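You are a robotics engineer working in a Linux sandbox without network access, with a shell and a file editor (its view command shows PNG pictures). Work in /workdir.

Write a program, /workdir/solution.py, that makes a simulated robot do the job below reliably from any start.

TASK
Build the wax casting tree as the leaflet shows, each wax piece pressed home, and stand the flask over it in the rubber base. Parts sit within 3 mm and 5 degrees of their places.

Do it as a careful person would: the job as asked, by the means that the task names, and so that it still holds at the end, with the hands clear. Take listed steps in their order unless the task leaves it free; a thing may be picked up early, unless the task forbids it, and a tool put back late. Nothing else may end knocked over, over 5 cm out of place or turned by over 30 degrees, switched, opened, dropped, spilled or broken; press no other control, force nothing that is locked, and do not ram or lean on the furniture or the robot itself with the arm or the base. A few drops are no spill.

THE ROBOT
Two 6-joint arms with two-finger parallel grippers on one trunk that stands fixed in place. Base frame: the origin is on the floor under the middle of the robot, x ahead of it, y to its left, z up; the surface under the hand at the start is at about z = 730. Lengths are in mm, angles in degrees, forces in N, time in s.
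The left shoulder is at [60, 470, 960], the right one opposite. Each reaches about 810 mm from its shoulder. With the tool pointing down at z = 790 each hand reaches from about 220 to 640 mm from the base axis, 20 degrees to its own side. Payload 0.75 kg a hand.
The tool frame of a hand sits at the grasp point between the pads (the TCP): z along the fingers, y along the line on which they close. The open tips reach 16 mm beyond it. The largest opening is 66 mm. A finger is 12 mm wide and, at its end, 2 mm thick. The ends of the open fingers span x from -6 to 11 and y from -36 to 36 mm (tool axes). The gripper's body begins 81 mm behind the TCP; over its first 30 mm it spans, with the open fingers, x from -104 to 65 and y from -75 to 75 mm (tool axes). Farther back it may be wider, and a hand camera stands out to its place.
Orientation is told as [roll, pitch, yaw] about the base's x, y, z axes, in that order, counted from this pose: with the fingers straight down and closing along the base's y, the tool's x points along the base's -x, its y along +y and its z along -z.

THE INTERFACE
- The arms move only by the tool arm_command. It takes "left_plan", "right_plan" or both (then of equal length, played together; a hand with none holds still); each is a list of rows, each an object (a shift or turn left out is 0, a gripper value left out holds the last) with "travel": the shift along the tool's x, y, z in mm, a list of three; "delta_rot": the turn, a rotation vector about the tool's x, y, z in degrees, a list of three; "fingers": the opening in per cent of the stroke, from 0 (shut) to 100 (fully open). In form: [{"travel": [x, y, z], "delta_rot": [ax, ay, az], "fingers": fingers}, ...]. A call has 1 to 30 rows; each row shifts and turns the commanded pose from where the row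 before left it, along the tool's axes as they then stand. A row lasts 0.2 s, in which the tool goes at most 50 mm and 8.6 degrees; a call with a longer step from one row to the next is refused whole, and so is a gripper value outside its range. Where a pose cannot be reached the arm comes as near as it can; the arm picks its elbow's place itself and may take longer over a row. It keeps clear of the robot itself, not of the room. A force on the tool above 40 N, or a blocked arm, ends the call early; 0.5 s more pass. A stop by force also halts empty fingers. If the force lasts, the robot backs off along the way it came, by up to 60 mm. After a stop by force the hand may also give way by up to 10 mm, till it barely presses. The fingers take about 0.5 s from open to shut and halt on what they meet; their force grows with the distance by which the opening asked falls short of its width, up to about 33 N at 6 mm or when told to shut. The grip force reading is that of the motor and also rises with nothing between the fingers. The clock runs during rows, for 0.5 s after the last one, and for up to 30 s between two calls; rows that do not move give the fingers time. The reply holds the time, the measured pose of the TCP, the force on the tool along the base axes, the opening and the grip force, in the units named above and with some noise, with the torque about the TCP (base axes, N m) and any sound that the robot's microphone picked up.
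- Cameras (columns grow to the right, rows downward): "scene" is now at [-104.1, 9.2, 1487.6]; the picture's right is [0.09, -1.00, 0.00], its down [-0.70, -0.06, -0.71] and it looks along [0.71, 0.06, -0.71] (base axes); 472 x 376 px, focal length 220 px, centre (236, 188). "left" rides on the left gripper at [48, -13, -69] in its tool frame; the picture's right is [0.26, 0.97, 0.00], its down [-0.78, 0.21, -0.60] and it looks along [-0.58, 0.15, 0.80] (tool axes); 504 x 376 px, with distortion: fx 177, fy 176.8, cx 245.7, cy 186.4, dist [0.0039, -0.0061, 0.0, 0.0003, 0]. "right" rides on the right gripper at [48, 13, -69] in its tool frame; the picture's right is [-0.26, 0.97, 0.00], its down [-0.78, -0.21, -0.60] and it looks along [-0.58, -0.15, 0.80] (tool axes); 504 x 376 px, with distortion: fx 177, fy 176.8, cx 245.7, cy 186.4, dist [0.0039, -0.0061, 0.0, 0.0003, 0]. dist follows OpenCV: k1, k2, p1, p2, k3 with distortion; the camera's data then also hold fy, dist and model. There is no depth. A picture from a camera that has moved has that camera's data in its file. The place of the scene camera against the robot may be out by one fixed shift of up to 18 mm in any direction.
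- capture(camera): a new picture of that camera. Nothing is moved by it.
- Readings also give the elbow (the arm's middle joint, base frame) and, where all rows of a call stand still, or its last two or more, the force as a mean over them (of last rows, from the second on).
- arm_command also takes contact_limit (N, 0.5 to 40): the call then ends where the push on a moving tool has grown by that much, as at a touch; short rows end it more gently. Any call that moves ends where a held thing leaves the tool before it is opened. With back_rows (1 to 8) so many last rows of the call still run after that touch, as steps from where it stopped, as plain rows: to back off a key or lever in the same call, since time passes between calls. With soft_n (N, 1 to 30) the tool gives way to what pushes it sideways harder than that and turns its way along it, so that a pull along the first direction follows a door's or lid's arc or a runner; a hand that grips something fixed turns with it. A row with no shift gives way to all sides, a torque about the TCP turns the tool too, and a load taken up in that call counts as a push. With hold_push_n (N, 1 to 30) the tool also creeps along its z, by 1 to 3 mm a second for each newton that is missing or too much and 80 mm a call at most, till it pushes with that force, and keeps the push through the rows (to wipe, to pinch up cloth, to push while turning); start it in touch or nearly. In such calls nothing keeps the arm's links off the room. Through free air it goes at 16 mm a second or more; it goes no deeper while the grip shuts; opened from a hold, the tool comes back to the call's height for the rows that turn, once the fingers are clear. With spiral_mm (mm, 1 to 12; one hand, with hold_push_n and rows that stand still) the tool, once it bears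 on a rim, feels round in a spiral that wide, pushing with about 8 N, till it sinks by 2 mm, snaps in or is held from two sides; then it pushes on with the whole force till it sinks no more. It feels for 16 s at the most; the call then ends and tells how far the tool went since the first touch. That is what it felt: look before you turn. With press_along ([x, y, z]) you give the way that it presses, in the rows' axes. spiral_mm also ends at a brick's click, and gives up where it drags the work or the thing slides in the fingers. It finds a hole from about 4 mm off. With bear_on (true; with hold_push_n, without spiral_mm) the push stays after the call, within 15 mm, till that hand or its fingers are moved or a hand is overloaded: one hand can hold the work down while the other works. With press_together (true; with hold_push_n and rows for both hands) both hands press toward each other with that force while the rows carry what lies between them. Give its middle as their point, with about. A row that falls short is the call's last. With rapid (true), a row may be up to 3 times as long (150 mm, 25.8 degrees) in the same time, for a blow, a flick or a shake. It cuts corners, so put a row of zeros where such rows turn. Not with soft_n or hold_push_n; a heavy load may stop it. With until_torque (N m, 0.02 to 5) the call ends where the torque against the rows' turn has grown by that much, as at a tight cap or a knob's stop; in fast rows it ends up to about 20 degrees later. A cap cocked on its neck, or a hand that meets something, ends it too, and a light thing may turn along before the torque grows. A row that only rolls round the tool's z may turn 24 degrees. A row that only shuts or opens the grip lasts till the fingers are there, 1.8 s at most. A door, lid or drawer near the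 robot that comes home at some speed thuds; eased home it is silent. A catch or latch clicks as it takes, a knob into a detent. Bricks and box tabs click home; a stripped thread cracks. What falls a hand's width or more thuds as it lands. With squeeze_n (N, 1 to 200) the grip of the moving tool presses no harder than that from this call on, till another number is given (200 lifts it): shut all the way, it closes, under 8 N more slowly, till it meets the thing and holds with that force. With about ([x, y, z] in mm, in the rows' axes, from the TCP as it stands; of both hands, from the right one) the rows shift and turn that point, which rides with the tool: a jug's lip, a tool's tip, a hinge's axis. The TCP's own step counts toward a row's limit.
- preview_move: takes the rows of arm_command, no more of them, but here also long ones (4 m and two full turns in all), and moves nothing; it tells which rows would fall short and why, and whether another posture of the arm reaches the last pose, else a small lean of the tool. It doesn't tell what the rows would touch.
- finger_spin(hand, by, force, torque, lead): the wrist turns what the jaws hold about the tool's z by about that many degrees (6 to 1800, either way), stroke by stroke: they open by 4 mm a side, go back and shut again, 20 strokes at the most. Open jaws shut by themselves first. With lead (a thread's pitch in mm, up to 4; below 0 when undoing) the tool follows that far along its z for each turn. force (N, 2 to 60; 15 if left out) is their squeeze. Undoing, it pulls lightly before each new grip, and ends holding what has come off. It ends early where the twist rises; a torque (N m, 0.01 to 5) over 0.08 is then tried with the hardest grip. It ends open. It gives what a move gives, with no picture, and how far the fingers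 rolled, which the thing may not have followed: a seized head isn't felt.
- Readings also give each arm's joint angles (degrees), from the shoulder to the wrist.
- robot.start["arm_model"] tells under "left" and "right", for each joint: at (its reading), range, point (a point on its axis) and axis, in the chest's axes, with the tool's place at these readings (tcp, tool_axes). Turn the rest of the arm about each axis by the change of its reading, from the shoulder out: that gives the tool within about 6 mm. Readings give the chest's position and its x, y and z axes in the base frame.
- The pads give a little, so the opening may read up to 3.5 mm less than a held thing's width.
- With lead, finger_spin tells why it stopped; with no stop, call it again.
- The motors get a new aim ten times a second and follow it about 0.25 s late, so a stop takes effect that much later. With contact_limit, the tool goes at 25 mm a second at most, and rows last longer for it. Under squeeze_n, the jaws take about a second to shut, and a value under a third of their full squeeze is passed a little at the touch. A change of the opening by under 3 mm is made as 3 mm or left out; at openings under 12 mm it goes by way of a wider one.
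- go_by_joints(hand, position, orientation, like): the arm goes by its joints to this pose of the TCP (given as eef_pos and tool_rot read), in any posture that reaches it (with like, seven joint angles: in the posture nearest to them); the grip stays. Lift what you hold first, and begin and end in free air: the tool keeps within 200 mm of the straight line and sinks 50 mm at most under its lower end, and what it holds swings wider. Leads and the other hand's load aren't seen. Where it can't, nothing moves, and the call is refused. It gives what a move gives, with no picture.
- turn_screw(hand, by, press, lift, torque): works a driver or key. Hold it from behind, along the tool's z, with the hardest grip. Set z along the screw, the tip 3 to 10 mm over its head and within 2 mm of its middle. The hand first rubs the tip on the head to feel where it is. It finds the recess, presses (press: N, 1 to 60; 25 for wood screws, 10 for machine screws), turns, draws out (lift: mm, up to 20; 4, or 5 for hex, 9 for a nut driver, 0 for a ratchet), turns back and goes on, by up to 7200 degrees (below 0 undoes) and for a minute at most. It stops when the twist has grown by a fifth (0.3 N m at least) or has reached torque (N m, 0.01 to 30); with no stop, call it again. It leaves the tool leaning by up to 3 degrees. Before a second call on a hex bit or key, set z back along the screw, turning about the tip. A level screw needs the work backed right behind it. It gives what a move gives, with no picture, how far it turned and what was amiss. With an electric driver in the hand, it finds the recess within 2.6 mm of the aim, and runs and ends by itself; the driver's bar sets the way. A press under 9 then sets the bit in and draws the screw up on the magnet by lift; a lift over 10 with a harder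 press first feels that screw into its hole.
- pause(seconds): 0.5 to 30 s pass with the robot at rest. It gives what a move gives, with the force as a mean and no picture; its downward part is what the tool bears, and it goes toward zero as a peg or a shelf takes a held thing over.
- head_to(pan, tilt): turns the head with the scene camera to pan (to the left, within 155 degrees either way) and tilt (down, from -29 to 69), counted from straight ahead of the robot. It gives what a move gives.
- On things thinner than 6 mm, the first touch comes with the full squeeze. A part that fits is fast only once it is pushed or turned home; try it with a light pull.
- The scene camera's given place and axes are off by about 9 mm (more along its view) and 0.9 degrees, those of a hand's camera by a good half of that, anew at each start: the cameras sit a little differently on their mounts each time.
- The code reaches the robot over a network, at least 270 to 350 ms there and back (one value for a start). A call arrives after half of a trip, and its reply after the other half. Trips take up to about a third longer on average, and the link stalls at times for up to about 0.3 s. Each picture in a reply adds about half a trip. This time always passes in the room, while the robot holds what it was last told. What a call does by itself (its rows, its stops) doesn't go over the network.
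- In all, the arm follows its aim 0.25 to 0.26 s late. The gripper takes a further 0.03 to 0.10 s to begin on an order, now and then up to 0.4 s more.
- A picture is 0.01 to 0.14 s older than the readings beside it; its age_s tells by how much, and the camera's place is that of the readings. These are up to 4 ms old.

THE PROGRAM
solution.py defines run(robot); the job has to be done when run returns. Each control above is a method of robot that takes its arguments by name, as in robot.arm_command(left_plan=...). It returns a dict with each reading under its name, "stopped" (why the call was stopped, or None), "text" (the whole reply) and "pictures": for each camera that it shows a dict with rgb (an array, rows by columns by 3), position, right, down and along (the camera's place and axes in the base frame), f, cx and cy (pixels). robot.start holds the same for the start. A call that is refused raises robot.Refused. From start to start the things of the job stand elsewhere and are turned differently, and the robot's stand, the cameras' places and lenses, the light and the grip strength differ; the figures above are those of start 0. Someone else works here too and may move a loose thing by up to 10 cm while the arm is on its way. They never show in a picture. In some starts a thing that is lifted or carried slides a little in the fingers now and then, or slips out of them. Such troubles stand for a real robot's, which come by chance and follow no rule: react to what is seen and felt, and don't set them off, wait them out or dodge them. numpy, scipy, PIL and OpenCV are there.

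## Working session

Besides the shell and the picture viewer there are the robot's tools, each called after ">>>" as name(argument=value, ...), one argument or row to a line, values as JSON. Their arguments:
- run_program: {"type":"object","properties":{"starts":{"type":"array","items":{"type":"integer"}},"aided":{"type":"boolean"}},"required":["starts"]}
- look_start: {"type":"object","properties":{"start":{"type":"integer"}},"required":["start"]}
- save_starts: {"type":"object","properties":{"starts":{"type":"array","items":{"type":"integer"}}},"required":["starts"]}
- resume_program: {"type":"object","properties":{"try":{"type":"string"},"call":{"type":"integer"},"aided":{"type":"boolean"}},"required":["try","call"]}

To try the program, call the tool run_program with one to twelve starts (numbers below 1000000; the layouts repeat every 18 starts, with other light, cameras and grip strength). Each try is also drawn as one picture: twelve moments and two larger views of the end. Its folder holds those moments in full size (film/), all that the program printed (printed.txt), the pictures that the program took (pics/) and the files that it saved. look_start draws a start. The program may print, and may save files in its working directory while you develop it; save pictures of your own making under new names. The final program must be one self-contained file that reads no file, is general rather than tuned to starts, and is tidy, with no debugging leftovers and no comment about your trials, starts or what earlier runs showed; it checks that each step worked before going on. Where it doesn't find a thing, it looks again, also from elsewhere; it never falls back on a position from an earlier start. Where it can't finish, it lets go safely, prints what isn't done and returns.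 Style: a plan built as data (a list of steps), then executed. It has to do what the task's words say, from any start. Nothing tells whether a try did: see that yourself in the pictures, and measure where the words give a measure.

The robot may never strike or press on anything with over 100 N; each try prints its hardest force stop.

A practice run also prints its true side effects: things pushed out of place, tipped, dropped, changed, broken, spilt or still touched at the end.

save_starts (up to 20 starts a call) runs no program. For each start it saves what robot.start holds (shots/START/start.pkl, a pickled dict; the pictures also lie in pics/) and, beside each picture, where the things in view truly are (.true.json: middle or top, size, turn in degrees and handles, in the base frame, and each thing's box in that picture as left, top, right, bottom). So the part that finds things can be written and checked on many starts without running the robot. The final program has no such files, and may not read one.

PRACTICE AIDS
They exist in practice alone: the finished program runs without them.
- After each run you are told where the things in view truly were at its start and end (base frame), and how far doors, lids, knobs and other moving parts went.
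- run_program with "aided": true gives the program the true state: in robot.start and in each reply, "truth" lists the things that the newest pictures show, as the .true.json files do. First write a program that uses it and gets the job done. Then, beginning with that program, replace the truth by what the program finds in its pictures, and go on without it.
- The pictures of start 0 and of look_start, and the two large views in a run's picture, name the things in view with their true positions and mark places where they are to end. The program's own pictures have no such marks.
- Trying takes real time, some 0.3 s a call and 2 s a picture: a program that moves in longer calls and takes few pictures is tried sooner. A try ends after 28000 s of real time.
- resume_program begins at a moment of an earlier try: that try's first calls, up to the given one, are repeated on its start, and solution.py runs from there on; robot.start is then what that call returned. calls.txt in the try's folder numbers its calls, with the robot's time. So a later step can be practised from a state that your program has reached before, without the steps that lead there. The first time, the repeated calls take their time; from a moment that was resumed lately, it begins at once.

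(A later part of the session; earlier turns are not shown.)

>>> run_program(
  starts=[108,109,112,114,119,121,115,117,123,125,118,111],
  aided=false,
)

```text
start 108: the program ran to its end; ended at 1039 s after 457 calls; force stops 0; side effects: none; picture: runs/041_start108/film.png
truly, at the start (base frame, mm): steel casting flask middle [488.0, -87.0, 809.0], turned 91.0 degrees; red wax tier middle [367.0, 65.0, 762.0], turned -173.0 degrees; green wax tier middle [566.0, 19.0, 766.0], turned 56.0 degrees; beeswax ring middle [360.0, 360.0, 762.0], turned -90.0 degrees; beeswax ring middle [360.0, 310.0, 762.0], turned -90.0 degrees; beeswax ring middle [360.0, 260.0, 762.0], turned -90.0 degrees; beeswax ring middle [360.0, 210.0, 762.0], turned -90.0 degrees; beeswax leaf middle [450.0, 360.0, 765.0], turned -90.0 degrees; beeswax leaf middle [450.0, 310.0, 765.0], turned -90.0 degrees; beeswax leaf middle [450.0, 260.0, 765.0], turned -90.0 degrees; beeswax leaf middle [450.0, 210.0, 765.0], turned -90.0 degrees; beeswax fan middle [540.0, 260.0, 764.0], turned -90.0 degrees; rubber sprue base middle [470.0, 70.0, 750.0], turned -90.0 degrees; casting kit board middle [450.0, 70.0, 741.0], turned -90.0 degrees; striped cloth middle [465.0, 563.0, 757.0], its own corners [[564.0, 611.0, 748.0], [596.0, 566.0, 744.0], [375.0, 445.0, 730.0], [369.0, 614.0, 730.0]], 29% lying open; casting tree leaflet middle [724.0, 59.0, 863.0], turned -91.0 degrees
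truly, at the end (base frame, mm): steel casting flask middle [470.0, 69.0, 817.0], turned 74.0 degrees; red wax tier middle [470.0, 70.0, 774.0], turned 89.0 degrees; green wax tier middle [470.0, 70.0, 814.0], turned -1.0 degrees; beeswax ring middle [469.0, 43.0, 790.0], turned -90.0 degrees; beeswax ring middle [497.0, 69.0, 790.0], turned -90.0 degrees; beeswax ring middle [443.0, 71.0, 790.0], turned -89.0 degrees; beeswax ring middle [471.0, 97.0, 790.0], turned -92.0 degrees; beeswax leaf middle [452.0, 53.0, 840.0], turned -93.0 degrees; beeswax leaf middle [488.0, 87.0, 840.0], turned -92.0 degrees; beeswax leaf middle [453.0, 88.0, 840.0], turned -93.0 degrees; striped cloth middle [465.0, 563.0, 757.0], its own corners [[564.0, 611.0, 748.0], [596.0, 566.0, 744.0], [375.0, 445.0, 730.0], [369.0, 614.0, 730.0]], 29% lying open
Done: find the board.
Done: find the tiers and the flask.
  ! call 65 None ['heard: snap']
Done: press the red tier into the base.
Done: bring the cups within reach.
  ! call 103 None ['heard: snap']
  ! call 133 None ['heard: snap']
  ! call 165 None ['heard: snap']
  ! call 193 None ['heard: snap']
Done: press the rings into the red cups.
  ! call 232 None ['heard: snap']
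Done: press the green tier into the red one.
  ! call 260 None ['heard: snap']
  ! call 293 None ['heard: snap']
  ! call 328 None ['heard: snap']
  ! call 361 None ['heard: snap']
Done: press the leaves into the green cups.
  ! call 402 None ['heard: snap']
Done: press the fan into the top.
Done: leave the tree square to the board.
Done: stand the flask in the base.
Done: take the hands clear.

start 109: the program ran to its end; ended at 1046 s after 431 calls; force stops 0; side effects: none; picture: runs/041_start109/film.png
truly, at the start (base frame, mm): steel casting flask middle [462.0, -238.0, 809.0], turned 41.0 degrees; red wax tier middle [290.0, -183.0, 760.0], turned 120.0 degrees; green wax tier middle [369.0, -350.0, 766.0], turned 89.0 degrees; beeswax ring middle [310.0, 210.0, 762.0], turned -90.0 degrees; beeswax ring middle [310.0, 160.0, 762.0], turned -90.0 degrees; beeswax ring middle [310.0, 110.0, 762.0], turned -90.0 degrees; beeswax ring middle [310.0, 60.0, 762.0], turned -90.0 degrees; beeswax leaf middle [400.0, 210.0, 765.0], turned -90.0 degrees; beeswax leaf middle [400.0, 160.0, 765.0], turned -90.0 degrees; beeswax leaf middle [400.0, 110.0, 765.0], turned -90.0 degrees; beeswax leaf middle [400.0, 60.0, 765.0], turned -90.0 degrees; beeswax fan middle [490.0, 110.0, 764.0], turned -90.0 degrees; rubber sprue base middle [420.0, -80.0, 750.0], turned -90.0 degrees; casting kit board middle [400.0, -80.0, 741.0], turned -90.0 degrees; striped cloth middle [415.0, 413.0, 757.0], its own corners [[514.0, 461.0, 748.0], [546.0, 416.0, 744.0], [325.0, 295.0, 730.0], [319.0, 464.0, 730.0]], 29% lying open; casting tree leaflet middle [681.0, -134.0, 863.0], turned -90.0 degrees
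truly, at the end (base frame, mm): steel casting flask middle [420.0, -81.0, 817.0], turned 89.0 degrees; red wax tier middle [420.0, -80.0, 774.0], turned -2.0 degrees; green wax tier middle [420.0, -80.0, 814.0], turned -2.0 degrees; beeswax ring middle [447.0, -81.0, 790.0], turned -92.0 degrees; beeswax ring middle [393.0, -79.0, 790.0], turned -92.0 degrees; beeswax ring middle [421.0, -53.0, 790.0], turned -91.0 degrees; beeswax leaf middle [438.0, -63.0, 840.0], turned -93.0 degrees; beeswax leaf middle [403.0, -62.0, 840.0], turned -90.0 degrees; striped cloth middle [415.0, 413.0, 757.0], its own corners [[514.0, 461.0, 748.0], [546.0, 416.0, 744.0], [325.0, 295.0, 730.0], [319.0, 464.0, 730.0]], 29% lying open; cloth box middle [350.0, 765.0, 755.0], turned -90.0 degrees; cedar lid middle [597.0, 765.0, 748.0], turned -90.0 degrees; casting tree leaflet middle [681.0, -134.0, 863.0], turned -90.0 degrees
Done: find the board.
Done: find the tiers and the flask.
  ! call 70 None ['heard: snap']
Done: press the red tier into the base.
Done: bring the cups within reach.
  ! call 97 None ['heard: snap']
  ! call 128 None ['heard: snap']
  ! call 157 None ['heard: snap']
  ! call 183 None ['heard: snap']
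Done: press the rings into the red cups.
  ! call 220 None ['heard: snap']
Done: press the green tier into the red one.
  ! call 252 None ['heard: snap']
  ! call 288 None ['heard: snap']
  ! call 320 None ['heard: snap']
  ! call 346 None ['heard: snap']
Done: press the leaves into the green cups.
  ! call 375 None ['heard: snap']
Done: press the fan into the top.
Done: leave the tree square to the board.
Done: stand the flask in the base.
Done: take the hands clear.

start 112: the program ran to its end; ended at 1272 s after 548 calls; force stops 0; side effects: none; picture: runs/041_start112/film.png
truly, at the start (base frame, mm): steel casting flask middle [346.0, -171.0, 809.0], turned 38.0 degrees; red wax tier middle [566.0, -475.0, 762.0], turned 86.0 degrees; green wax tier middle [570.0, -324.0, 766.0], turned 179.0 degrees; beeswax ring middle [410.0, 110.0, 762.0], turned -90.0 degrees; beeswax ring middle [410.0, 60.0, 762.0], turned -90.0 degrees; beeswax ring middle [410.0, 10.0, 762.0], turned -90.0 degrees; beeswax ring middle [410.0, -40.0, 762.0], turned -90.0 degrees; beeswax leaf middle [500.0, 110.0, 765.0], turned -90.0 degrees; beeswax leaf middle [500.0, 60.0, 765.0], turned -90.0 degrees; beeswax leaf middle [500.0, 10.0, 765.0], turned -90.0 degrees; beeswax leaf middle [500.0, -40.0, 765.0], turned -90.0 degrees; beeswax fan middle [590.0, 10.0, 764.0], turned -90.0 degrees; rubber sprue base middle [520.0, -180.0, 750.0], turned -90.0 degrees; casting kit board middle [500.0, -180.0, 741.0], turned -90.0 degrees; striped cloth middle [515.0, 313.0, 757.0], its own corners [[614.0, 361.0, 748.0], [646.0, 316.0, 744.0], [425.0, 195.0, 730.0], [419.0, 364.0, 730.0]], 29% lying open
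truly, at the end (base frame, mm): steel casting flask middle [519.0, -181.0, 817.0], turned -44.0 degrees; red wax tier middle [520.0, -181.0, 774.0], turned 1.0 degrees; green wax tier middle [520.0, -181.0, 814.0], turned 91.0 degrees; beeswax ring middle [520.0, -208.0, 790.0], turned -90.0 degrees; beeswax ring middle [493.0, -182.0, 790.0], turned -90.0 degrees; beeswax ring middle [519.0, -154.0, 790.0], turned -90.0 degrees; striped cloth middle [515.0, 313.0, 757.0], its own corners [[614.0, 361.0, 748.0], [646.0, 316.0, 744.0], [425.0, 195.0, 730.0], [419.0, 364.0, 730.0]], 29% lying open; cloth box middle [450.0, 665.0, 755.0], turned -90.0 degrees; rubber sprue base middle [520.0, -181.0, 750.0], turned -90.0 degrees; cedar lid middle [697.0, 665.0, 748.0], turned -90.0 degrees; casting kit board middle [500.0, -180.0, 741.0], turned -90.0 degrees
Done: find the board.
Done: find the tiers and the flask.
  ! call 60 None ['heard: snap']
Done: press the red tier into the base.
Done: bring the cups within reach.
  ! call 93 None ['heard: snap']
  ! call 129 None ['heard: snap']
  ! call 181 None ['heard: snap']
  ! call 221 None ['heard: snap']
Done: press the rings into the red cups.
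  ! call 256 None ['heard: snap']
Done: press the green tier into the red one.
  ! call 290 None ['heard: snap']
  ! call 324 None ['heard: snap']
  ! call 390 None ['heard: snap']
  ! call 455 None ['heard: snap']
Done: press the leaves into the green cups.
  ! call 493 None ['heard: snap']
Done: press the fan into the top.
Done: leave the tree square to the board.
Done: stand the flask in the base.
Done: take the hands clear.

start 114: the program ran to its end; ended at 1225 s after 544 calls; force stops 0; side effects: none; picture: runs/041_start114/film.png
truly, at the start (base frame, mm): steel casting flask middle [609.0, -260.0, 809.0], turned -171.0 degrees; red wax tier middle [601.0, -111.0, 762.0], turned 17.0 degrees; green wax tier middle [442.0, 68.0, 766.0], turned 78.0 degrees; beeswax ring middle [460.0, 310.0, 762.0], turned -90.0 degrees; beeswax ring middle [460.0, 260.0, 762.0], turned -90.0 degrees; beeswax ring middle [460.0, 210.0, 762.0], turned -90.0 degrees; beeswax ring middle [460.0, 160.0, 762.0], turned -90.0 degrees; beeswax leaf middle [550.0, 310.0, 765.0], turned -90.0 degrees; beeswax leaf middle [550.0, 260.0, 765.0], turned -90.0 degrees; beeswax leaf middle [550.0, 210.0, 765.0], turned -90.0 degrees; beeswax fan middle [640.0, 210.0, 764.0], turned -90.0 degrees; casting kit board middle [550.0, 20.0, 741.0], turned -90.0 degrees; rubber sprue base middle [570.0, 20.0, 750.0], turned -90.0 degrees; striped cloth middle [565.0, 513.0, 757.0], its own corners [[664.0, 561.0, 748.0], [696.0, 516.0, 744.0], [475.0, 395.0, 730.0], [469.0, 564.0, 730.0]], 29% lying open
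truly, at the end (base frame, mm): steel casting flask middle [571.0, 19.0, 817.0], turned 150.0 degrees; red wax tier middle [571.0, 20.0, 774.0], turned 89.0 degrees; green wax tier middle [571.0, 20.0, 814.0], turned 89.0 degrees; beeswax ring middle [544.0, 20.0, 790.0], turned -91.0 degrees; beeswax leaf middle [553.0, 2.0, 840.0], turned -91.0 degrees; beeswax leaf middle [589.0, 37.0, 840.0], turned -91.0 degrees; beeswax leaf middle [554.0, 37.0, 840.0], turned -92.0 degrees; striped cloth middle [565.0, 513.0, 757.0], its own corners [[664.0, 561.0, 748.0], [696.0, 516.0, 744.0], [475.0, 395.0, 730.0], [469.0, 564.0, 730.0]], 29% lying open
Done: find the board.
Done: find the tiers and the flask.
  ! call 71 None ['heard: snap']
Done: press the red tier into the base.
Done: bring the cups within reach.
  ! call 122 None ['heard: snap']
  ! call 154 None ['heard: snap']
  ! call 186 None ['heard: snap']
  ! call 216 None ['heard: snap']
Done: press the rings into the red cups.
  ! call 251 None ['heard: snap']
Done: press the green tier into the red one.
  ! call 283 None ['heard: snap']
  ! call 316 None ['heard: snap']
  ! call 353 None ['heard: snap']
  ! call 388 None ['heard: snap']
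Done: press the leaves into the green cups.
  ! call 452 None ['heard: snap']
Done: press the fan into the top.
Done: leave the tree square to the board.
Done: stand the flask in the base.
Done: take the hands clear.

start 119: the program ran to its end; ended at 1419 s after 591 calls; force stops 0; side effects: none; picture: runs/041_start119/film.png
truly, at the start (base frame, mm): steel casting flask middle [362.0, -111.0, 809.0], turned 10.0 degrees; red wax tier middle [474.0, -420.0, 762.0], turned 52.0 degrees; green wax tier middle [581.0, -365.0, 766.0], turned -1.0 degrees; beeswax ring middle [410.0, 160.0, 762.0], turned -90.0 degrees; beeswax ring middle [410.0, 110.0, 762.0], turned -90.0 degrees; beeswax ring middle [410.0, 60.0, 762.0], turned -90.0 degrees; beeswax ring middle [410.0, 10.0, 762.0], turned -90.0 degrees; beeswax leaf middle [500.0, 160.0, 765.0], turned -90.0 degrees; beeswax leaf middle [500.0, 110.0, 765.0], turned -90.0 degrees; beeswax leaf middle [500.0, 60.0, 765.0], turned -90.0 degrees; beeswax leaf middle [500.0, 10.0, 765.0], turned -90.0 degrees; rubber sprue base middle [520.0, -130.0, 750.0], turned -90.0 degrees; casting kit board middle [500.0, -130.0, 741.0], turned -90.0 degrees; striped cloth middle [515.0, 363.0, 757.0], its own corners [[614.0, 411.0, 748.0], [646.0, 366.0, 744.0], [425.0, 245.0, 730.0], [419.0, 414.0, 730.0]], 29% lying open; casting tree leaflet middle [781.0, -111.0, 863.0], turned -90.0 degrees
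truly, at the end (base frame, mm): steel casting flask middle [521.0, -129.0, 817.0], turned 44.0 degrees; red wax tier middle [521.0, -129.0, 774.0], turned 90.0 degrees; green wax tier middle [521.0, -129.0, 814.0], turned 180.0 degrees; beeswax ring middle [521.0, -156.0, 790.0], turned -91.0 degrees; beeswax ring middle [548.0, -129.0, 790.0], turned -91.0 degrees; beeswax ring middle [521.0, -102.0, 790.0], turned -91.0 degrees; beeswax leaf middle [539.0, -147.0, 840.0], turned -91.0 degrees; beeswax leaf middle [504.0, -112.0, 840.0], turned -90.0 degrees; beeswax fan middle [521.0, -129.0, 852.0], turned -90.0 degrees; striped cloth middle [515.0, 363.0, 757.0], its own corners [[614.0, 411.0, 748.0], [646.0, 366.0, 744.0], [425.0, 245.0, 730.0], [419.0, 414.0, 730.0]], 29% lying open; cloth box middle [450.0, 715.0, 755.0], turned -90.0 degrees; rubber sprue base middle [521.0, -129.0, 750.0], turned -90.0 degrees; cedar lid middle [697.0, 715.0, 748.0], turned -90.0 degrees; casting kit board middle [500.0, -130.0, 741.0], turned -90.0 degrees
Done: find the board.
Done: find the tiers and the flask.
  ! call 58 None ['heard: snap']
Done: press the red tier into the base.
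Done: bring the cups within reach.
  ! call 122 None ['heard: snap']
  ! call 150 None ['heard: snap']
  ! call 190 None ['heard: snap']
  ! call 227 None ['heard: snap']
Done: press the rings into the red cups.
  ! call 265 None ['heard: snap']
Done: press the green tier into the red one.
  ! call 303 None ['heard: snap']
  ! call 342 None ['heard: snap']
  ! call 409 None ['heard: snap']
  ! call 474 None ['heard: snap']
Done: press the leaves into the green cups.
  ! call 535 None ['heard: snap']
Done: press the fan into the top.
Done: leave the tree square to the board.
Done: stand the flask in the base.
Done: take the hands clear.

start 121: the program ran to its end; ended at 1105 s after 480 calls; force stops 0; side effects: none; picture: runs/041_start121/film.png
truly, at the start (base frame, mm): steel casting flask middle [451.0, -113.0, 809.0], turned 161.0 degrees; red wax tier middle [300.0, -257.0, 760.0], turned 146.0 degrees; green wax tier middle [460.0, -288.0, 766.0], turned 161.0 degrees; beeswax ring middle [310.0, 310.0, 762.0], turned -90.0 degrees; beeswax ring middle [310.0, 260.0, 762.0], turned -90.0 degrees; beeswax ring middle [310.0, 210.0, 762.0], turned -90.0 degrees; beeswax ring middle [310.0, 160.0, 762.0], turned -90.0 degrees; beeswax leaf middle [400.0, 310.0, 765.0], turned -90.0 degrees; beeswax leaf middle [400.0, 260.0, 765.0], turned -90.0 degrees; beeswax leaf middle [400.0, 210.0, 765.0], turned -90.0 degrees; beeswax leaf middle [400.0, 160.0, 765.0], turned -90.0 degrees; beeswax fan middle [490.0, 210.0, 764.0], turned -90.0 degrees; rubber sprue base middle [420.0, 20.0, 750.0], turned -90.0 degrees; casting kit board middle [400.0, 20.0, 741.0], turned -90.0 degrees; striped cloth middle [415.0, 513.0, 757.0], its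 own corners [[514.0, 561.0, 748.0], [546.0, 516.0, 744.0], [325.0, 395.0, 730.0], [319.0, 564.0, 730.0]], 29% lying open; casting tree leaflet middle [677.0, 16.0, 863.0], turned -89.0 degrees
truly, at the end (base frame, mm): steel casting flask middle [419.0, 20.0, 817.0], turned -179.0 degrees; red wax tier middle [419.0, 21.0, 774.0], turned -90.0 degrees; green wax tier middle [419.0, 21.0, 814.0], turned 90.0 degrees; beeswax ring middle [419.0, -6.0, 790.0], turned -88.0 degrees; beeswax ring middle [446.0, 21.0, 790.0], turned -90.0 degrees; beeswax ring middle [392.0, 21.0, 790.0], turned -88.0 degrees; beeswax ring middle [419.0, 48.0, 790.0], turned -89.0 degrees; beeswax leaf middle [437.0, 38.0, 840.0], turned -90.0 degrees; beeswax leaf middle [402.0, 38.0, 840.0], turned -88.0 degrees; striped cloth middle [415.0, 513.0, 757.0], its own corners [[514.0, 561.0, 748.0], [546.0, 516.0, 744.0], [325.0, 395.0, 730.0], [319.0, 564.0, 730.0]], 29% lying open
Done: find the board.
Done: find the tiers and the flask.
  ! call 66 None ['heard: snap']
Done: press the red tier into the base.
Done: bring the cups within reach.
  ! call 98 None ['heard: snap']
  ! call 129 None ['heard: snap']
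  ! call 156 None ['heard: snap']
  ! call 201 None ['heard: snap']
Done: press the rings into the red cups.
  ! call 239 None ['heard: snap']
Done: press the green tier into the red one.
  ! call 272 None ['heard: snap']
  ! call 304 None ['heard: snap']
  ! call 335 None ['heard: snap']
  ! call 371 None ['heard: snap']
Done: press the leaves into the green cups.
  ! call 404 None ['heard: snap']
Done: press the fan into the top.
Done: leave the tree square to the board.
Done: stand the flask in the base.
Done: take the hands clear.

start 115: the program ran to its end; ended at 1274 s after 561 calls; force stops 0; side effects: none; picture: runs/041_start115/film.png
truly, at the start (base frame, mm): steel casting flask middle [567.0, -290.0, 809.0], turned -180.0 degrees; red wax tier middle [396.0, -246.0, 762.0], turned -170.0 degrees; green wax tier middle [408.0, -15.0, 766.0], turned -52.0 degrees; beeswax ring middle [460.0, 260.0, 762.0], turned -90.0 degrees; beeswax ring middle [460.0, 210.0, 762.0], turned -90.0 degrees; beeswax ring middle [460.0, 160.0, 762.0], turned -90.0 degrees; beeswax ring middle [460.0, 110.0, 762.0], turned -90.0 degrees; beeswax leaf middle [550.0, 260.0, 765.0], turned -90.0 degrees; beeswax leaf middle [550.0, 210.0, 765.0], turned -90.0 degrees; beeswax leaf middle [550.0, 160.0, 765.0], turned -90.0 degrees; beeswax leaf middle [550.0, 110.0, 765.0], turned -90.0 degrees; beeswax fan middle [640.0, 160.0, 764.0], turned -90.0 degrees; casting kit board middle [550.0, -30.0, 741.0], turned -90.0 degrees; rubber sprue base middle [570.0, -30.0, 750.0], turned -90.0 degrees
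truly, at the end (base frame, mm): steel casting flask middle [571.0, -30.0, 817.0], turned -121.0 degrees; red wax tier middle [570.0, -29.0, 774.0], turned -90.0 degrees; green wax tier middle [570.0, -29.0, 814.0], turned 180.0 degrees; beeswax ring middle [570.0, -56.0, 790.0], turned -90.0 degrees; beeswax ring middle [597.0, -30.0, 790.0], turned -89.0 degrees; beeswax ring middle [570.0, -2.0, 790.0], turned -91.0 degrees; beeswax leaf middle [553.0, -47.0, 840.0], turned -90.0 degrees; beeswax leaf middle [588.0, -47.0, 840.0], turned -90.0 degrees; beeswax leaf middle [588.0, -12.0, 840.0], turned -93.0 degrees; beeswax leaf middle [553.0, -12.0, 840.0], turned -91.0 degrees; beeswax fan middle [570.0, -29.0, 852.0], turned -93.0 degrees; striped cloth middle [565.0, 463.0, 757.0], its own corners [[664.0, 511.0, 748.0], [696.0, 466.0, 744.0], [475.0, 345.0, 730.0], [469.0, 514.0, 730.0]], 29% lying open; cloth box middle [500.0, 815.0, 755.0], turned -90.0 degrees
Done: find the board.
Done: find the tiers and the flask.
  ! call 71 None ['heard: snap']
Done: press the red tier into the base.
Done: bring the cups within reach.
  ! call 128 None ['heard: snap']
  ! call 165 None ['heard: snap']
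  ! call 196 None ['heard: snap']
  ! call 237 None ['heard: snap']
Done: press the rings into the red cups.
  ! call 275 None ['heard: snap']
Done: press the green tier into the red one.
  ! call 314 None ['heard: snap']
  ! call 347 None ['heard: snap']
  ! call 396 None ['heard: snap']
  ! call 431 None ['heard: snap']
Done: press the leaves into the green cups.
  ! call 495 None ['heard: snap']
Done: press the fan into the top.
Done: leave the tree square to the board.
Done: stand the flask in the base.
Done: take the hands clear.

start 117: the program ran to its end; ended at 1171 s after 502 calls; force stops 0; side effects: none; picture: runs/041_start117/film.png
truly, at the start (base frame, mm): steel casting flask middle [465.0, -319.0, 809.0], turned 60.0 degrees; red wax tier middle [309.0, -353.0, 762.0], turned -53.0 degrees; green wax tier middle [314.0, -108.0, 766.0], turned 178.0 degrees; beeswax ring middle [360.0, 210.0, 762.0], turned -90.0 degrees; beeswax ring middle [360.0, 160.0, 762.0], turned -90.0 degrees; beeswax ring middle [360.0, 110.0, 762.0], turned -90.0 degrees; beeswax ring middle [360.0, 60.0, 762.0], turned -90.0 degrees; beeswax leaf middle [450.0, 210.0, 765.0], turned -90.0 degrees; beeswax leaf middle [450.0, 160.0, 765.0], turned -90.0 degrees; beeswax leaf middle [450.0, 110.0, 765.0], turned -90.0 degrees; beeswax leaf middle [450.0, 60.0, 765.0], turned -90.0 degrees; beeswax fan middle [540.0, 110.0, 764.0], turned -90.0 degrees; rubber sprue base middle [470.0, -80.0, 750.0], turned -90.0 degrees; casting kit board middle [450.0, -80.0, 741.0], turned -90.0 degrees; striped cloth middle [465.0, 413.0, 757.0], its own corners [[564.0, 461.0, 748.0], [596.0, 416.0, 744.0], [375.0, 295.0, 730.0], [369.0, 464.0, 730.0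]], 29% lying open
truly, at the end (base frame, mm): steel casting flask middle [469.0, -81.0, 817.0], turned 71.0 degrees; red wax tier middle [470.0, -81.0, 774.0], turned 89.0 degrees; green wax tier middle [470.0, -81.0, 814.0], turned -91.0 degrees; beeswax ring middle [469.0, -108.0, 790.0], turned -89.0 degrees; beeswax ring middle [443.0, -80.0, 790.0], turned -90.0 degrees; beeswax ring middle [470.0, -54.0, 790.0], turned -91.0 degrees; beeswax leaf middle [452.0, -98.0, 840.0], turned -93.0 degrees; beeswax leaf middle [487.0, -99.0, 840.0], turned -91.0 degrees; beeswax leaf middle [452.0, -62.0, 840.0], turned -93.0 degrees; beeswax fan middle [470.0, -81.0, 852.0], turned -91.0 degrees; striped cloth middle [465.0, 413.0, 757.0], its own corners [[564.0, 461.0, 748.0], [596.0, 416.0, 744.0], [375.0, 295.0, 730.0], [369.0, 464.0, 730.0]], 29% lying open; cloth box middle [400.0, 765.0, 755.0], turned -90.0 degrees; cedar lid middle [647.0, 765.0, 748.0], turned -90.0 degrees
Done: find the board.
Done: find the tiers and the flask.
  ! call 65 None ['heard: snap']
Done: press the red tier into the base.
Done: bring the cups within reach.
  ! call 121 None ['heard: snap']
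  ! call 166 None ['heard: snap']
  ! call 199 None ['heard: snap']
  ! call 230 None ['heard: snap']
Done: press the rings into the red cups.
  ! call 264 None ['heard: snap']
Done: press the green tier into the red one.
  ! call 299 None ['heard: snap']
  ! call 333 None ['heard: snap']
  ! call 366 None ['heard: snap']
  ! call 398 None ['heard: snap']
Done: press the leaves into the green cups.
  ! call 433 None ['heard: snap']
Done: press the fan into the top.
Done: leave the tree square to the board.
Done: stand the flask in the base.
Done: take the hands clear.

start 123: the program ran to its end; ended at 1338 s after 557 calls; force stops 0; side effects: none; picture: runs/041_start123/film.png
truly, at the start (base frame, mm): steel casting flask middle [337.0, -150.0, 809.0], turned -25.0 degrees; red wax tier middle [441.0, -370.0, 762.0], turned 153.0 degrees; green wax tier middle [577.0, -210.0, 766.0], turned 137.0 degrees; beeswax ring middle [360.0, 160.0, 762.0], turned -90.0 degrees; beeswax ring middle [360.0, 110.0, 762.0], turned -90.0 degrees; beeswax ring middle [360.0, 60.0, 762.0], turned -90.0 degrees; beeswax ring middle [360.0, 10.0, 762.0], turned -90.0 degrees; beeswax leaf middle [450.0, 160.0, 765.0], turned -90.0 degrees; beeswax leaf middle [450.0, 110.0, 765.0], turned -90.0 degrees; beeswax leaf middle [450.0, 60.0, 765.0], turned -90.0 degrees; beeswax leaf middle [450.0, 10.0, 765.0], turned -90.0 degrees; beeswax fan middle [540.0, 60.0, 764.0], turned -90.0 degrees; rubber sprue base middle [470.0, -130.0, 750.0], turned -90.0 degrees; casting kit board middle [450.0, -130.0, 741.0], turned -90.0 degrees; striped cloth middle [465.0, 363.0, 757.0], its own corners [[564.0, 411.0, 748.0], [596.0, 366.0, 744.0], [375.0, 245.0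, 730.0], [369.0, 414.0, 730.0]], 29% lying open
truly, at the end (base frame, mm): steel casting flask middle [470.0, -130.0, 817.0], turned -75.0 degrees; green wax tier middle [470.0, -131.0, 814.0], turned -177.0 degrees; beeswax ring middle [471.0, -158.0, 790.0], turned -88.0 degrees; beeswax ring middle [443.0, -132.0, 790.0], turned -88.0 degrees; beeswax ring middle [497.0, -130.0, 790.0], turned -88.0 degrees; beeswax ring middle [469.0, -104.0, 790.0], turned -89.0 degrees; beeswax leaf middle [452.0, -114.0, 840.0], turned -87.0 degrees; beeswax leaf middle [487.0, -112.0, 840.0], turned -87.0 degrees; beeswax fan middle [470.0, -131.0, 852.0], turned -87.0 degrees; striped cloth middle [465.0, 363.0, 757.0], its own corners [[564.0, 411.0, 748.0], [596.0, 366.0, 744.0], [375.0, 245.0, 730.0], [369.0, 414.0, 730.0]], 29% lying open; cloth box middle [400.0, 715.0, 755.0], turned -90.0 degrees; cedar lid middle [647.0, 715.0, 748.0], turned -90.0 degrees; rubber sprue base middle [470.0, -131.0, 750.0], turned -88.0 degrees; casting kit board middle [450.0, -130.0, 741.0], turned -90.0 degrees
Done: find the board.
Done: find the tiers and the flask.
  ! call 86 None ['heard: snap']
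Done: press the red tier into the base.
Done: bring the cups within reach.
  ! call 114 None ['heard: snap']
  ! call 147 None ['heard: snap']
  ! call 179 None ['heard: snap']
  ! call 215 None ['heard: snap']
Done: press the rings into the red cups.
  ! call 247 None ['heard: snap']
Done: press the green tier into the red one.
  ! call 290 None ['heard: snap']
  ! call 323 None ['heard: snap']
  ! call 362 None ['heard: snap']
  ! call 435 None ['heard: snap']
Done: press the leaves into the green cups.
  ! call 503 None ['heard: snap']
Done: press the fan into the top.
Done: leave the tree square to the board.
Done: stand the flask in the base.
Done: take the hands clear.

start 125: the program ran to its end; ended at 1027 s after 455 calls; force stops 0; side effects: none; picture: runs/041_start125/film.png
truly, at the start (base frame, mm): steel casting flask middle [483.0, -283.0, 809.0], turned 135.0 degrees; red wax tier middle [343.0, -331.0, 750.0], turned -129.0 degrees; green wax tier middle [385.0, -179.0, 766.0], turned -81.0 degrees; beeswax ring middle [360.0, 310.0, 762.0], turned -90.0 degrees; beeswax ring middle [360.0, 260.0, 762.0], turned -90.0 degrees; beeswax ring middle [360.0, 210.0, 762.0], turned -90.0 degrees; beeswax ring middle [360.0, 160.0, 762.0], turned -90.0 degrees; beeswax leaf middle [450.0, 310.0, 765.0], turned -90.0 degrees; beeswax leaf middle [450.0, 260.0, 765.0], turned -90.0 degrees; beeswax leaf middle [450.0, 210.0, 765.0], turned -90.0 degrees; beeswax leaf middle [450.0, 160.0, 765.0], turned -90.0 degrees; beeswax fan middle [540.0, 210.0, 764.0], turned -90.0 degrees; rubber sprue base middle [470.0, 20.0, 750.0], turned -90.0 degrees; casting kit board middle [450.0, 20.0, 741.0], turned -90.0 degrees; striped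 cloth middle [465.0, 513.0, 757.0], its own corners [[564.0, 561.0, 748.0], [596.0, 516.0, 744.0], [375.0, 395.0, 730.0], [369.0, 564.0, 730.0]], 29% lying open; casting tree leaflet middle [727.0, -1.0, 863.0], turned -90.0 degrees
truly, at the end (base frame, mm): steel casting flask middle [470.0, 20.0, 817.0], turned -164.0 degrees; red wax tier middle [470.0, 21.0, 774.0], turned 1.0 degrees; green wax tier middle [470.0, 21.0, 814.0], turned 0.0 degrees; beeswax ring middle [497.0, 21.0, 790.0], turned -88.0 degrees; beeswax ring middle [443.0, 20.0, 790.0], turned -87.0 degrees; beeswax ring middle [470.0, 48.0, 790.0], turned -89.0 degrees; beeswax leaf middle [487.0, 39.0, 840.0], turned -90.0 degrees; beeswax leaf middle [452.0, 38.0, 840.0], turned -90.0 degrees; beeswax fan middle [470.0, 21.0, 852.0], turned -90.0 degrees; striped cloth middle [465.0, 513.0, 757.0], its own corners [[564.0, 561.0, 748.0], [596.0, 516.0, 744.0], [375.0, 395.0, 730.0], [369.0, 564.0, 730.0]], 29% lying open
Done: find the board.
Done: find the tiers and the flask.
  ! call 60 None ['heard: snap']
Done: press the red tier into the base.
Done: bring the cups within reach.
  ! call 95 None ['heard: snap']
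  ! call 127 None ['heard: snap']
  ! call 152 None ['heard: snap']
  ! call 182 None ['heard: snap']
Done: press the rings into the red cups.
  ! call 210 None ['heard: snap']
Done: press the green tier into the red one.
  ! call 247 None ['heard: snap']
  ! call 283 None ['heard: snap']
  ! call 315 None ['heard: snap']
  ! call 348 None ['heard: snap']
Done: press the leaves into the green cups.
  ! call 382 None ['heard: snap']
Done: press the fan into the top.
Done: leave the tree square to the board.
Done: stand the flask in the base.
Done: take the hands clear.

start 118: the program ran to its end; ended at 956 s after 428 calls; force stops 0; side effects: none; picture: runs/041_start118/film.png
truly, at the start (base frame, mm): steel casting flask middle [500.0, -265.0, 809.0], turned 118.0 degrees; red wax tier middle [268.0, -130.0, 750.0], turned 38.0 degrees; green wax tier middle [361.0, 34.0, 766.0], turned 130.0 degrees; beeswax ring middle [360.0, 310.0, 762.0], turned -90.0 degrees; beeswax ring middle [360.0, 260.0, 762.0], turned -90.0 degrees; beeswax ring middle [360.0, 210.0, 762.0], turned -90.0 degrees; beeswax ring middle [360.0, 160.0, 762.0], turned -90.0 degrees; beeswax leaf middle [450.0, 310.0, 765.0], turned -90.0 degrees; beeswax leaf middle [450.0, 260.0, 765.0], turned -90.0 degrees; beeswax leaf middle [450.0, 210.0, 765.0], turned -90.0 degrees; beeswax leaf middle [450.0, 160.0, 765.0], turned -90.0 degrees; beeswax fan middle [540.0, 210.0, 764.0], turned -90.0 degrees; striped cloth middle [465.0, 513.0, 757.0], its own corners [[564.0, 561.0, 748.0], [596.0, 516.0, 744.0], [375.0, 395.0, 730.0], [369.0, 564.0, 730.0]], 29% lying open; rubber sprue base middle [470.0, 20.0, 750.0], turned -90.0 degrees; casting kit board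 middle [450.0, 20.0, 741.0], turned -90.0 degrees; casting tree leaflet middle [728.0, 109.0, 863.0], turned -90.0 degrees
truly, at the end (base frame, mm): steel casting flask middle [470.0, 19.0, 817.0], turned 59.0 degrees; red wax tier middle [469.0, 20.0, 774.0], turned -91.0 degrees; green wax tier middle [469.0, 20.0, 814.0], turned 179.0 degrees; beeswax ring middle [442.0, 21.0, 790.0], turned -90.0 degrees; beeswax leaf middle [451.0, 3.0, 840.0], turned -93.0 degrees; beeswax leaf middle [487.0, 2.0, 840.0], turned -93.0 degrees; beeswax leaf middle [487.0, 37.0, 840.0], turned -93.0 degrees; beeswax leaf middle [452.0, 38.0, 840.0], turned -92.0 degrees; striped cloth middle [465.0, 513.0, 757.0], its own corners [[564.0, 561.0, 748.0], [596.0, 516.0, 744.0], [375.0, 395.0, 730.0], [369.0, 564.0, 730.0]], 29% lying open
Done: find the board.
Done: find the tiers and the flask.
  ! call 62 None ['heard: snap']
Done: press the red tier into the base.
Done: bring the cups within reach.
  ! call 91 None ['heard: snap']
  ! call 116 None ['heard: snap']
  ! call 144 None ['heard: snap']
  ! call 174 None ['heard: snap']
Done: press the rings into the red cups.
  ! call 210 None ['heard: snap']
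Done: press the green tier into the red one.
  ! call 243 None ['heard: snap']
  ! call 276 None ['heard: snap']
  ! call 307 None ['heard: snap']
  ! call 337 None ['heard: snap']
Done: press the leaves into the green cups.
  ! call 371 None ['heard: snap']
Done: press the fan into the top.
Done: leave the tree square to the board.
Done: stand the flask in the base.
Done: take the hands clear.

start 111: the program ran to its end; ended at 1099 s after 476 calls; force stops 0; side effects: none; picture: runs/041_start111/film.png
truly, at the start (base frame, mm): steel casting flask middle [494.0, -247.0, 809.0], turned -80.0 degrees; red wax tier middle [350.0, -194.0, 762.0], turned -6.0 degrees; green wax tier middle [340.0, -436.0, 748.0], turned 102.0 degrees; beeswax ring middle [310.0, 210.0, 762.0], turned -90.0 degrees; beeswax ring middle [310.0, 160.0, 762.0], turned -90.0 degrees; beeswax ring middle [310.0, 110.0, 762.0], turned -90.0 degrees; beeswax ring middle [310.0, 60.0, 762.0], turned -90.0 degrees; beeswax leaf middle [400.0, 210.0, 765.0], turned -90.0 degrees; beeswax leaf middle [400.0, 160.0, 765.0], turned -90.0 degrees; beeswax leaf middle [400.0, 110.0, 765.0], turned -90.0 degrees; beeswax leaf middle [400.0, 60.0, 765.0], turned -90.0 degrees; beeswax fan middle [490.0, 110.0, 764.0], turned -90.0 degrees; casting kit board middle [400.0, -80.0, 741.0], turned -90.0 degrees; rubber sprue base middle [420.0, -80.0, 750.0], turned -90.0 degrees; casting tree leaflet middle [674.0, 12.0, 863.0], turned -91.0 degrees; striped cloth middle [415.0, 413.0, 757.0], its own corners [[514.0, 461.0, 748.0], [546.0, 416.0, 744.0], [325.0, 295.0, 730.0], [319.0, 464.0, 730.0]], 29% lying open
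truly, at the end (base frame, mm): steel casting flask middle [422.0, -82.0, 817.0], turned -45.0 degrees; red wax tier middle [421.0, -81.0, 774.0], turned 179.0 degrees; green wax tier middle [421.0, -81.0, 814.0], turned -91.0 degrees; beeswax ring middle [421.0, -108.0, 790.0], turned -88.0 degrees; beeswax ring middle [394.0, -81.0, 790.0], turned -90.0 degrees; beeswax ring middle [421.0, -54.0, 790.0], turned -91.0 degrees; beeswax leaf middle [403.0, -98.0, 840.0], turned -93.0 degrees; beeswax leaf middle [438.0, -99.0, 840.0], turned -91.0 degrees; beeswax leaf middle [439.0, -64.0, 840.0], turned -92.0 degrees; beeswax leaf middle [404.0, -63.0, 840.0], turned -92.0 degrees; beeswax fan middle [421.0, -81.0, 852.0], turned -91.0 degrees; striped cloth middle [415.0, 413.0, 757.0], its own corners [[514.0, 461.0, 748.0], [546.0, 416.0, 744.0], [325.0, 295.0, 730.0], [319.0, 464.0, 730.0]], 29% lying open; cloth box middle [350.0, 765.0, 755.0], turned -90.0 degrees; cedar lid middle [597.0, 765.0, 748.0], turned -90.0 degrees
Done: find the board.
Done: find the tiers and the flask.
  ! call 67 None ['heard: snap']
Done: press the red tier into the base.
Done: bring the cups within reach.
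  ! call 100 None ['heard: snap']
  ! call 133 None ['heard: snap']
  ! call 163 None ['heard: snap']
  ! call 190 None ['heard: snap']
Done: press the rings into the red cups.
  ! call 226 None ['heard: snap']
Done: press the green tier into the red one.
  ! call 258 None ['heard: snap']
  ! call 300 None ['heard: snap']
  ! call 343 None ['heard: snap']
  ! call 369 None ['heard: snap']
Done: press the leaves into the green cups.
  ! call 404 None ['heard: snap']
Done: press the fan into the top.
Done: leave the tree square to the board.
  ! call 421 stopped in row 6 (right hand): the held thing left the tool; the commanded pose is now the measured one ['stopped in row 6 (right hand): the held thing left the tool; the commanded pose is now the measured one']
Trying again: the flask is not where it was.
Done: stand the flask in the base.
Done: take the hands clear.
```

```bash
cd /workdir; tail -60 runs/041_start111/trace.txt | cut -c1-330; python3 yaws.py 041 2>&1 | tail -15
```

```text
[363 832s]   study 11 sup 0.95/45 f0.96 at [ 0.1 -0.3 17.2  0.3 -0.1  0.6] sd [0.17 0.15 0.1 ] slip [ 0.1 -0.3  0.3  1.2  0.3  0.9]
[366 839s]   lower True (-0.7 -0.2|14.1|1) (-1.0 -0.4|11.2|1) (-0.3 -0.5|9.1|4)
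[369 850s]   enter None 4~: (1.2 -0.1|8.0|9) 4~: (-0.6 -0.5|4.4|3) 5~: (0.9 -0.9|0.5|9) ['snap']
[373 857s]   confirm leaf sup 0.90/114 moved [-0.3 -0.2 -0.1 -0.3  0.1  0.7]
[373 857s]  released leaf at [-0.   0.  -0.1 -0.3  0.1  0.6] sup 0.90/114 base [ 0.7 -0.6 -0.   0.   0.1 -0.4]
[373 857s] STASH
[373 857s] === step 7 press the fan into the top cpu 103
[373 857s] PICK left fan at [ 70.  190.    5.4] tilt 42 askew 0 to [ 0.   0.  44.5]    cpu 104
[377 866s]   confirm fan sup 0.81/136 moved [-0.  0.  0. -0.  0.  0.]
[379 870s]   confirm fan sup 0.93/121 moved [-0.  0.  0.  0.  0.  0.]
[381 875s]  shut: off [ 0.3 -0.2  0.6  0.2 -0.  -0.1] gap 3.6 F [-9.  4.  1.]
[383 878s]   study 1 sup 0.94/63 f0.97 at [ 65.8 190.3 -63.1  -2.8  -0.4   1.3] sd [0.54 1.62 0.75] slip [-0.7  0.1 -0.5  0.7 -2.6 -0. ]
[383 878s]  held: gap 3.6 slip [-0.7  0.1 -0.5  0.7 -2.6 -0. ] F [ 1. -1. -1.]
[385 890s]   observer True [-139.   -7.   42.] own [-11.  91.  99.]
[387 890s]   study 11 sup 0.94/63 f0.99 at [ 1.   1.  32.   1.4 -0.3 -0.2] sd [0.2  0.16 0.15] slip [-0.2  0.1 -0.6  0.7 -1.8 -0.1]
[390 895s]   study 11 sup 0.93/65 f0.97 at [ 0.2 -1.  21.1  0.5 -0.4  0. ] sd [0.2  0.15 0.12] slip [-0.  -0.1 -0.2  0.7 -1.3 -0. ]
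[398 909s]   lower True (0.7 -0.4|20.0|4) (0.0 -0.4|18.3|4) (0.0 -0.4|17.7|2) (-0.4 0.0|14.8|1) (0.1 -0.1|12.8|1) (1.5 0.4|13.2|4) (1.2 0.2|12.1|3) (-0.7 -0.2|9.0|2)
[399 912s]   enter None 4~: (-1.2 0.2|1.8|3) []
[402 914s]   study 11 sup 0.94/48 f0.86 at [ 0.2  0.2  1.6 -0.2 -0.6  0.2] sd [0.23 0.24 0.13] slip [-0.3 -0.3 -0.2  0.9 -1.9  0. ]
[404 920s]   push 8: (-0.2 -0.1|1.1|9) 12: (0.3 0.1|0.1|14) ['snap']
[408 928s]   confirm fan sup 0.94/149 moved [-0.  -0.3 -0.2 -0.6 -0.   2.5]
[408 928s]  released fan at [-0.2  0.1 -0.2 -0.6 -0.   1.9] sup 0.94/149 base [ 0.7 -0.9 -0.   0.1  0.1  0.1]
[408 928s] STASH
[408 928s] === step 8 leave the tree square to the board cpu 112
[408 928s] STASH
[408 928s] === step 9 stand the flask in the base cpu 112
[408 928s] STASH
[408 928s] PICK right flask at [  73.9 -167.1   -0. ] tilt 20 askew 0 to [0. 0. 8.]    cpu 112
[411 941s]   confirm flask sup 0.68/121 moved [-0.2  0.1  0.1  0.   0.   0. ]
[413 944s]   confirm flask sup 0.67/147 moved [-0.  0.  0.  0.  0. -0.]
[415 948s]   confirm flask sup 0.59/174 moved [-0.  0. -0.  0.  0.  0.]
[418 954s]  shut: off [-0.1 -0.3  0.4  0.4  0.1 -0.3] gap 1.7 F [-13.  -8.  -1.]
[420 957s]   study 1 sup 0.57/138 f1.00 at [181.4  25.1  14.4  -0.7  -0.6 -62.9] sd [0.56 0.39 0.33] slip [-0.7  0.2 -1.3  0.3 -0.2  2.6]
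[420 957s]  held: gap 1.7 slip [-0.7  0.2 -1.3  0.3 -0.2  2.6] F [ 4.  3. -6.]
[421 961s]   TROUBLE the flask is not where it was
[426 974s]  inspect flask [ 125. -135.   70.] True [ 121.7 -138.8   -0.    -0.3    0.1 -164.9] world [ 542.6 -226.   810.8] sup 0.51/192
[426 974s] PICK right flask at [ 121.7 -138.8   -0. ] tilt 20 askew 0 to [0. 0. 8.]    cpu 118
[428 979s]   confirm flask sup 0.67/154 moved [ 0.4  0.3  0.1 -0.   0.2 -0. ]
[430 983s]   confirm flask sup 0.49/200 moved [ 0.   0.1  0.3  0.1  0.  -0. ]
[432 988s]   confirm flask sup 0.50/228 moved [-0.1 -0.1  0.1  0.   0.   0.1]
[434 992s]  shut: off [ 0.2 -0.4 -0.   0.  -0.   0.1] gap 2.9 F [-11.  -7.   2.]
[436 996s]   study 1 sup 0.48/211 f1.00 at [ 13.8 180.7  15.1  -0.8  -0.7 -28. ] sd [0.34 0.27 0.35] slip [-0.6 -0.1 -0.2  1.1  0.1  1.9]
[436 996s]  held: gap 2.9 slip [-0.6 -0.1 -0.2  1.1  0.1  1.9] F [ 1.  2. -5.]
[439 1018s]   observer True [-210.  -70.  115.] own [-62. -77. 361.]
[441 1018s]   study 11 sup 0.60/225 f1.00 at [  0.9   0.7 165.7   0.2   0.1   1.8] sd [0.3  0.23 0.37] slip [-2.3 -0.1  0.3  1.5  0.1  3.6]
[444 1023s]   study 11 sup 0.66/223 f1.00 at [  0.9   1.3 145.    0.4  -0.1   0.5] sd [0.28 0.21 0.26] slip [-2.5 -0.1  0.4  1.6  0.   4. ]
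[447 1029s]   study 11 sup 0.62/210 f1.00 at [ -0.2   0.4 121.6   0.6  -0.    0.3] sd [0.26 0.19 0.2 ] slip [-2.6 -0.1  0.4  1.6  0.1  4.1]
[450 1034s]   study 11 sup 0.63/217 f1.00 at [-0.8  0.2 94.3  0.3  0.3 -1.4] sd [0.25 0.17 0.19] slip [-1.5  0.   0.5  1.6  0.   2.6]
[453 1039s]   study 11 sup 0.61/258 f1.00 at [ 0.2  0.4 69.4  0.4  0.3 -1.2] sd [0.24 0.17 0.17] slip [-0.8  0.   0.4  1.5 -0.1  1.6]
[456 1045s]   study 11 sup 0.59/261 f1.00 at [-0.4  0.8 48.9  0.4  0.4 -0.5] sd [0.22 0.16 0.17] slip [-0.5  0.1  0.2  1.5  0.   1.3]
[459 1050s]   study 11 sup 0.58/277 f1.00 at [ 2.8 -2.2 33.2 -3.  -3.5  0.1] sd [0.22 0.15 0.18] slip [-0.3  0.   0.   1.3  0.2  1.3]
[462 1056s]   study 11 sup 0.60/266 f1.00 at [ 1.7 -3.7 23.4 -3.4 -3.  -0.1] sd [0.2  0.15 0.17] slip [-0.   0.1  0.1  1.3  0.1  1.1]
[465 1068s]   dip (-0.4 -0.2|165.7|-3) (-0.1 -1.7|145.4|2) 0.6° (1.3 -0.5|121.7|2) 0.6° (1.7 -0.3|94.7|2) 0.4° (0.7 -0.2|69.7|2) 0.5° (1.5 -0.6|49.5|2) 0.6° (-2.4 2.5|33.1|-5) 4.7° (-1.0 3.4|23.5|2) 4.5° (-0.9 2.5|9.8|2) 4.3° (4.3 -2.2|7.9|-3) 5.0° (2.0 -2.7|2.0|-7) 0.3°
[466 1072s]   enter None 4~: (-0.3 -0.7|0.2|-7) []
[469 1074s]   study 11 sup 0.61/245 f1.00 at [0.7 1.3 0.5 0.4 0.2 0.5] sd [0.26 0.16 0.19] slip [-0.2 -0.   0.1  1.5 -0.1  1.4]
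[473 1083s]   confirm flask sup 0.62/193 moved [ 0.8  1.3  0.3  0.1  0.1 -0.3]
[473 1083s]  released flask at [   0.4   -1.5    0.3    0.2   -0.1 -134.6] sup 0.62/193 base [ 0.4 -0.6 -0.   0.   0.1 -0.1]
[473 1083s] STASH
[473 1083s] === step 10 take the hands clear cpu 140
[473 1083s] STASH
041 
```

View /workdir/runs/041_start111/film.png

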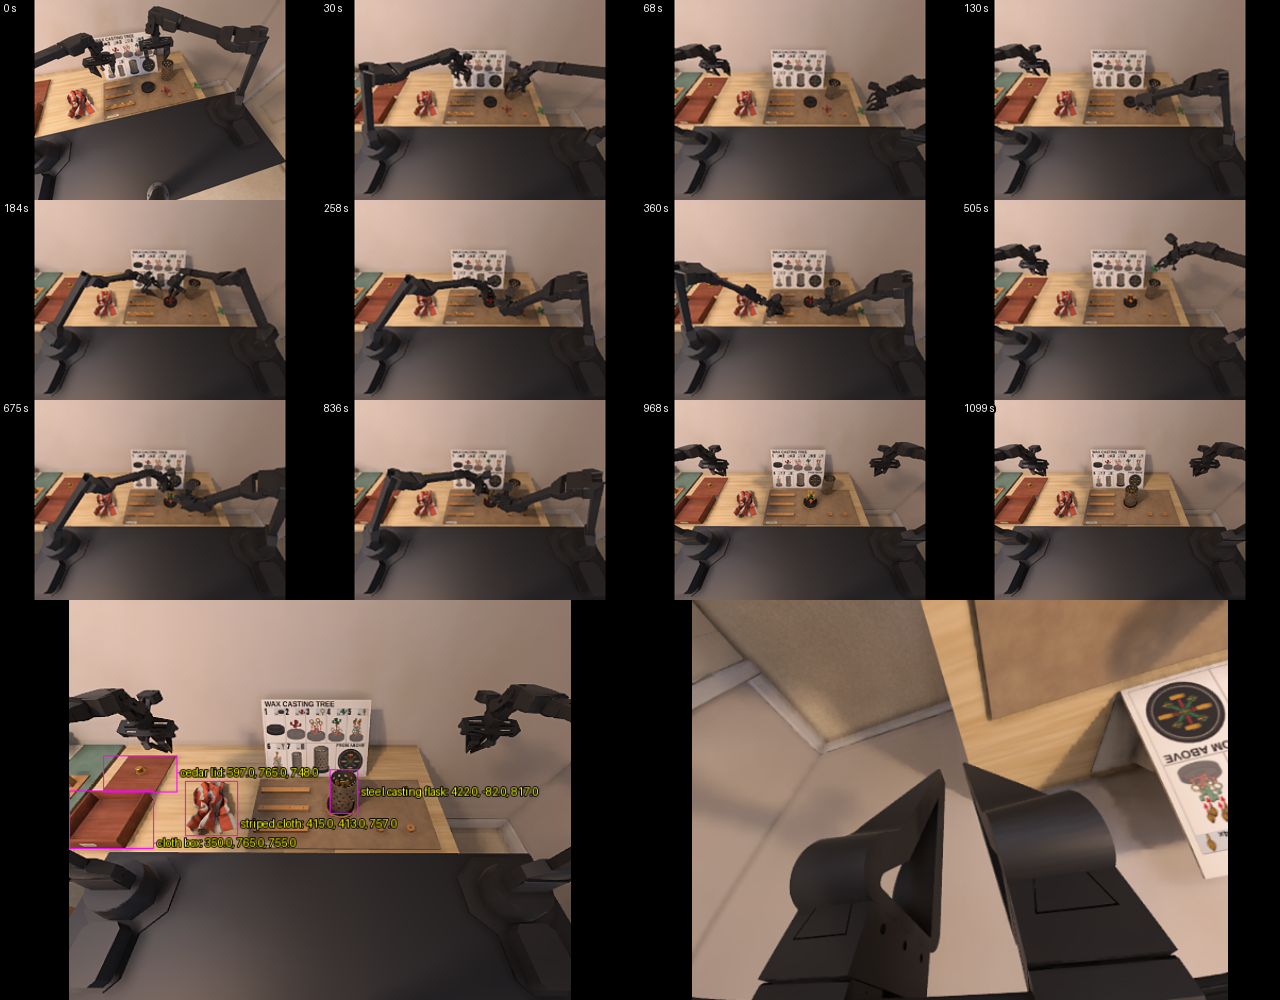

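```bash
cd /workdir; for d in runs/041_* runs/035_* runs/038_*; do [ -f $d/trace.txt ] && echo $d $(grep -A6 "PICK .* flask" $d/trace.txt | grep -E "PICK|shut" | sed -E 's/.*tilt ([0-9]+).*/t\1/; s/.*(gap [0-9.]+).*/\1/' | tr '\n' ' '); done; grep -c TROUBLE runs/041_*/trace.txt; sed -n 415,424p runs/041_start111/calls.txt | cut -c1-260
```

```text
runs/041_start108 t40 gap 3.2
runs/041_start109 t20 gap 2.0
runs/041_start111 t20 gap 1.7 t20 gap 2.9
runs/041_start112 t20 gap 3.0
runs/041_start114 t48 gap 3.8
runs/041_start115 t40 gap 2.7
runs/041_start117 t20 gap 2.3
runs/041_start118 t30 gap 3.0
runs/041_start119 t20 gap 2.9
runs/041_start121 t20 gap 2.2
runs/041_start123 t20 gap 2.1
runs/041_start125 t30 gap 2.4
runs/035_start43 t40 gap 3.1
runs/035_start45 t20 gap 2.0
runs/035_start56 t20 gap 2.2
runs/035_start57 t20 gap 2.2
runs/035_start59 t40 gap 2.5
runs/035_start62 t20 gap 2.0
runs/035_start64 t30 gap 3.0
runs/035_start66 t20 gap 2.7
runs/035_start68 t20 gap 3.1
runs/035_start69 t20 gap 2.8
runs/035_start70 t20 gap 2.0
runs/035_start71 t30 gap 3.1
runs/041_start108/trace.txt:0
runs/041_start109/trace.txt:0
runs/041_start111/trace.txt:1
runs/041_start112/trace.txt:0
runs/041_start114/trace.txt:1
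runs/041_start115/trace.txt:0
runs/041_start117/trace.txt:0
runs/041_start118/trace.txt:0
runs/041_start119/trace.txt:0
runs/041_start121/trace.txt:0
runs/041_start123/trace.txt:0
runs/041_start125/trace.txt:0
415 948.2 s capture
416 950.2 s arm_command
417 951.6 s arm_command
418 953.6 s arm_command
419 957.0 s arm_command
420 957.3 s capture
421 960.6 s arm_command
422 962.4 s arm_command
423 967.2 s arm_command
424 967.5 s capture
```

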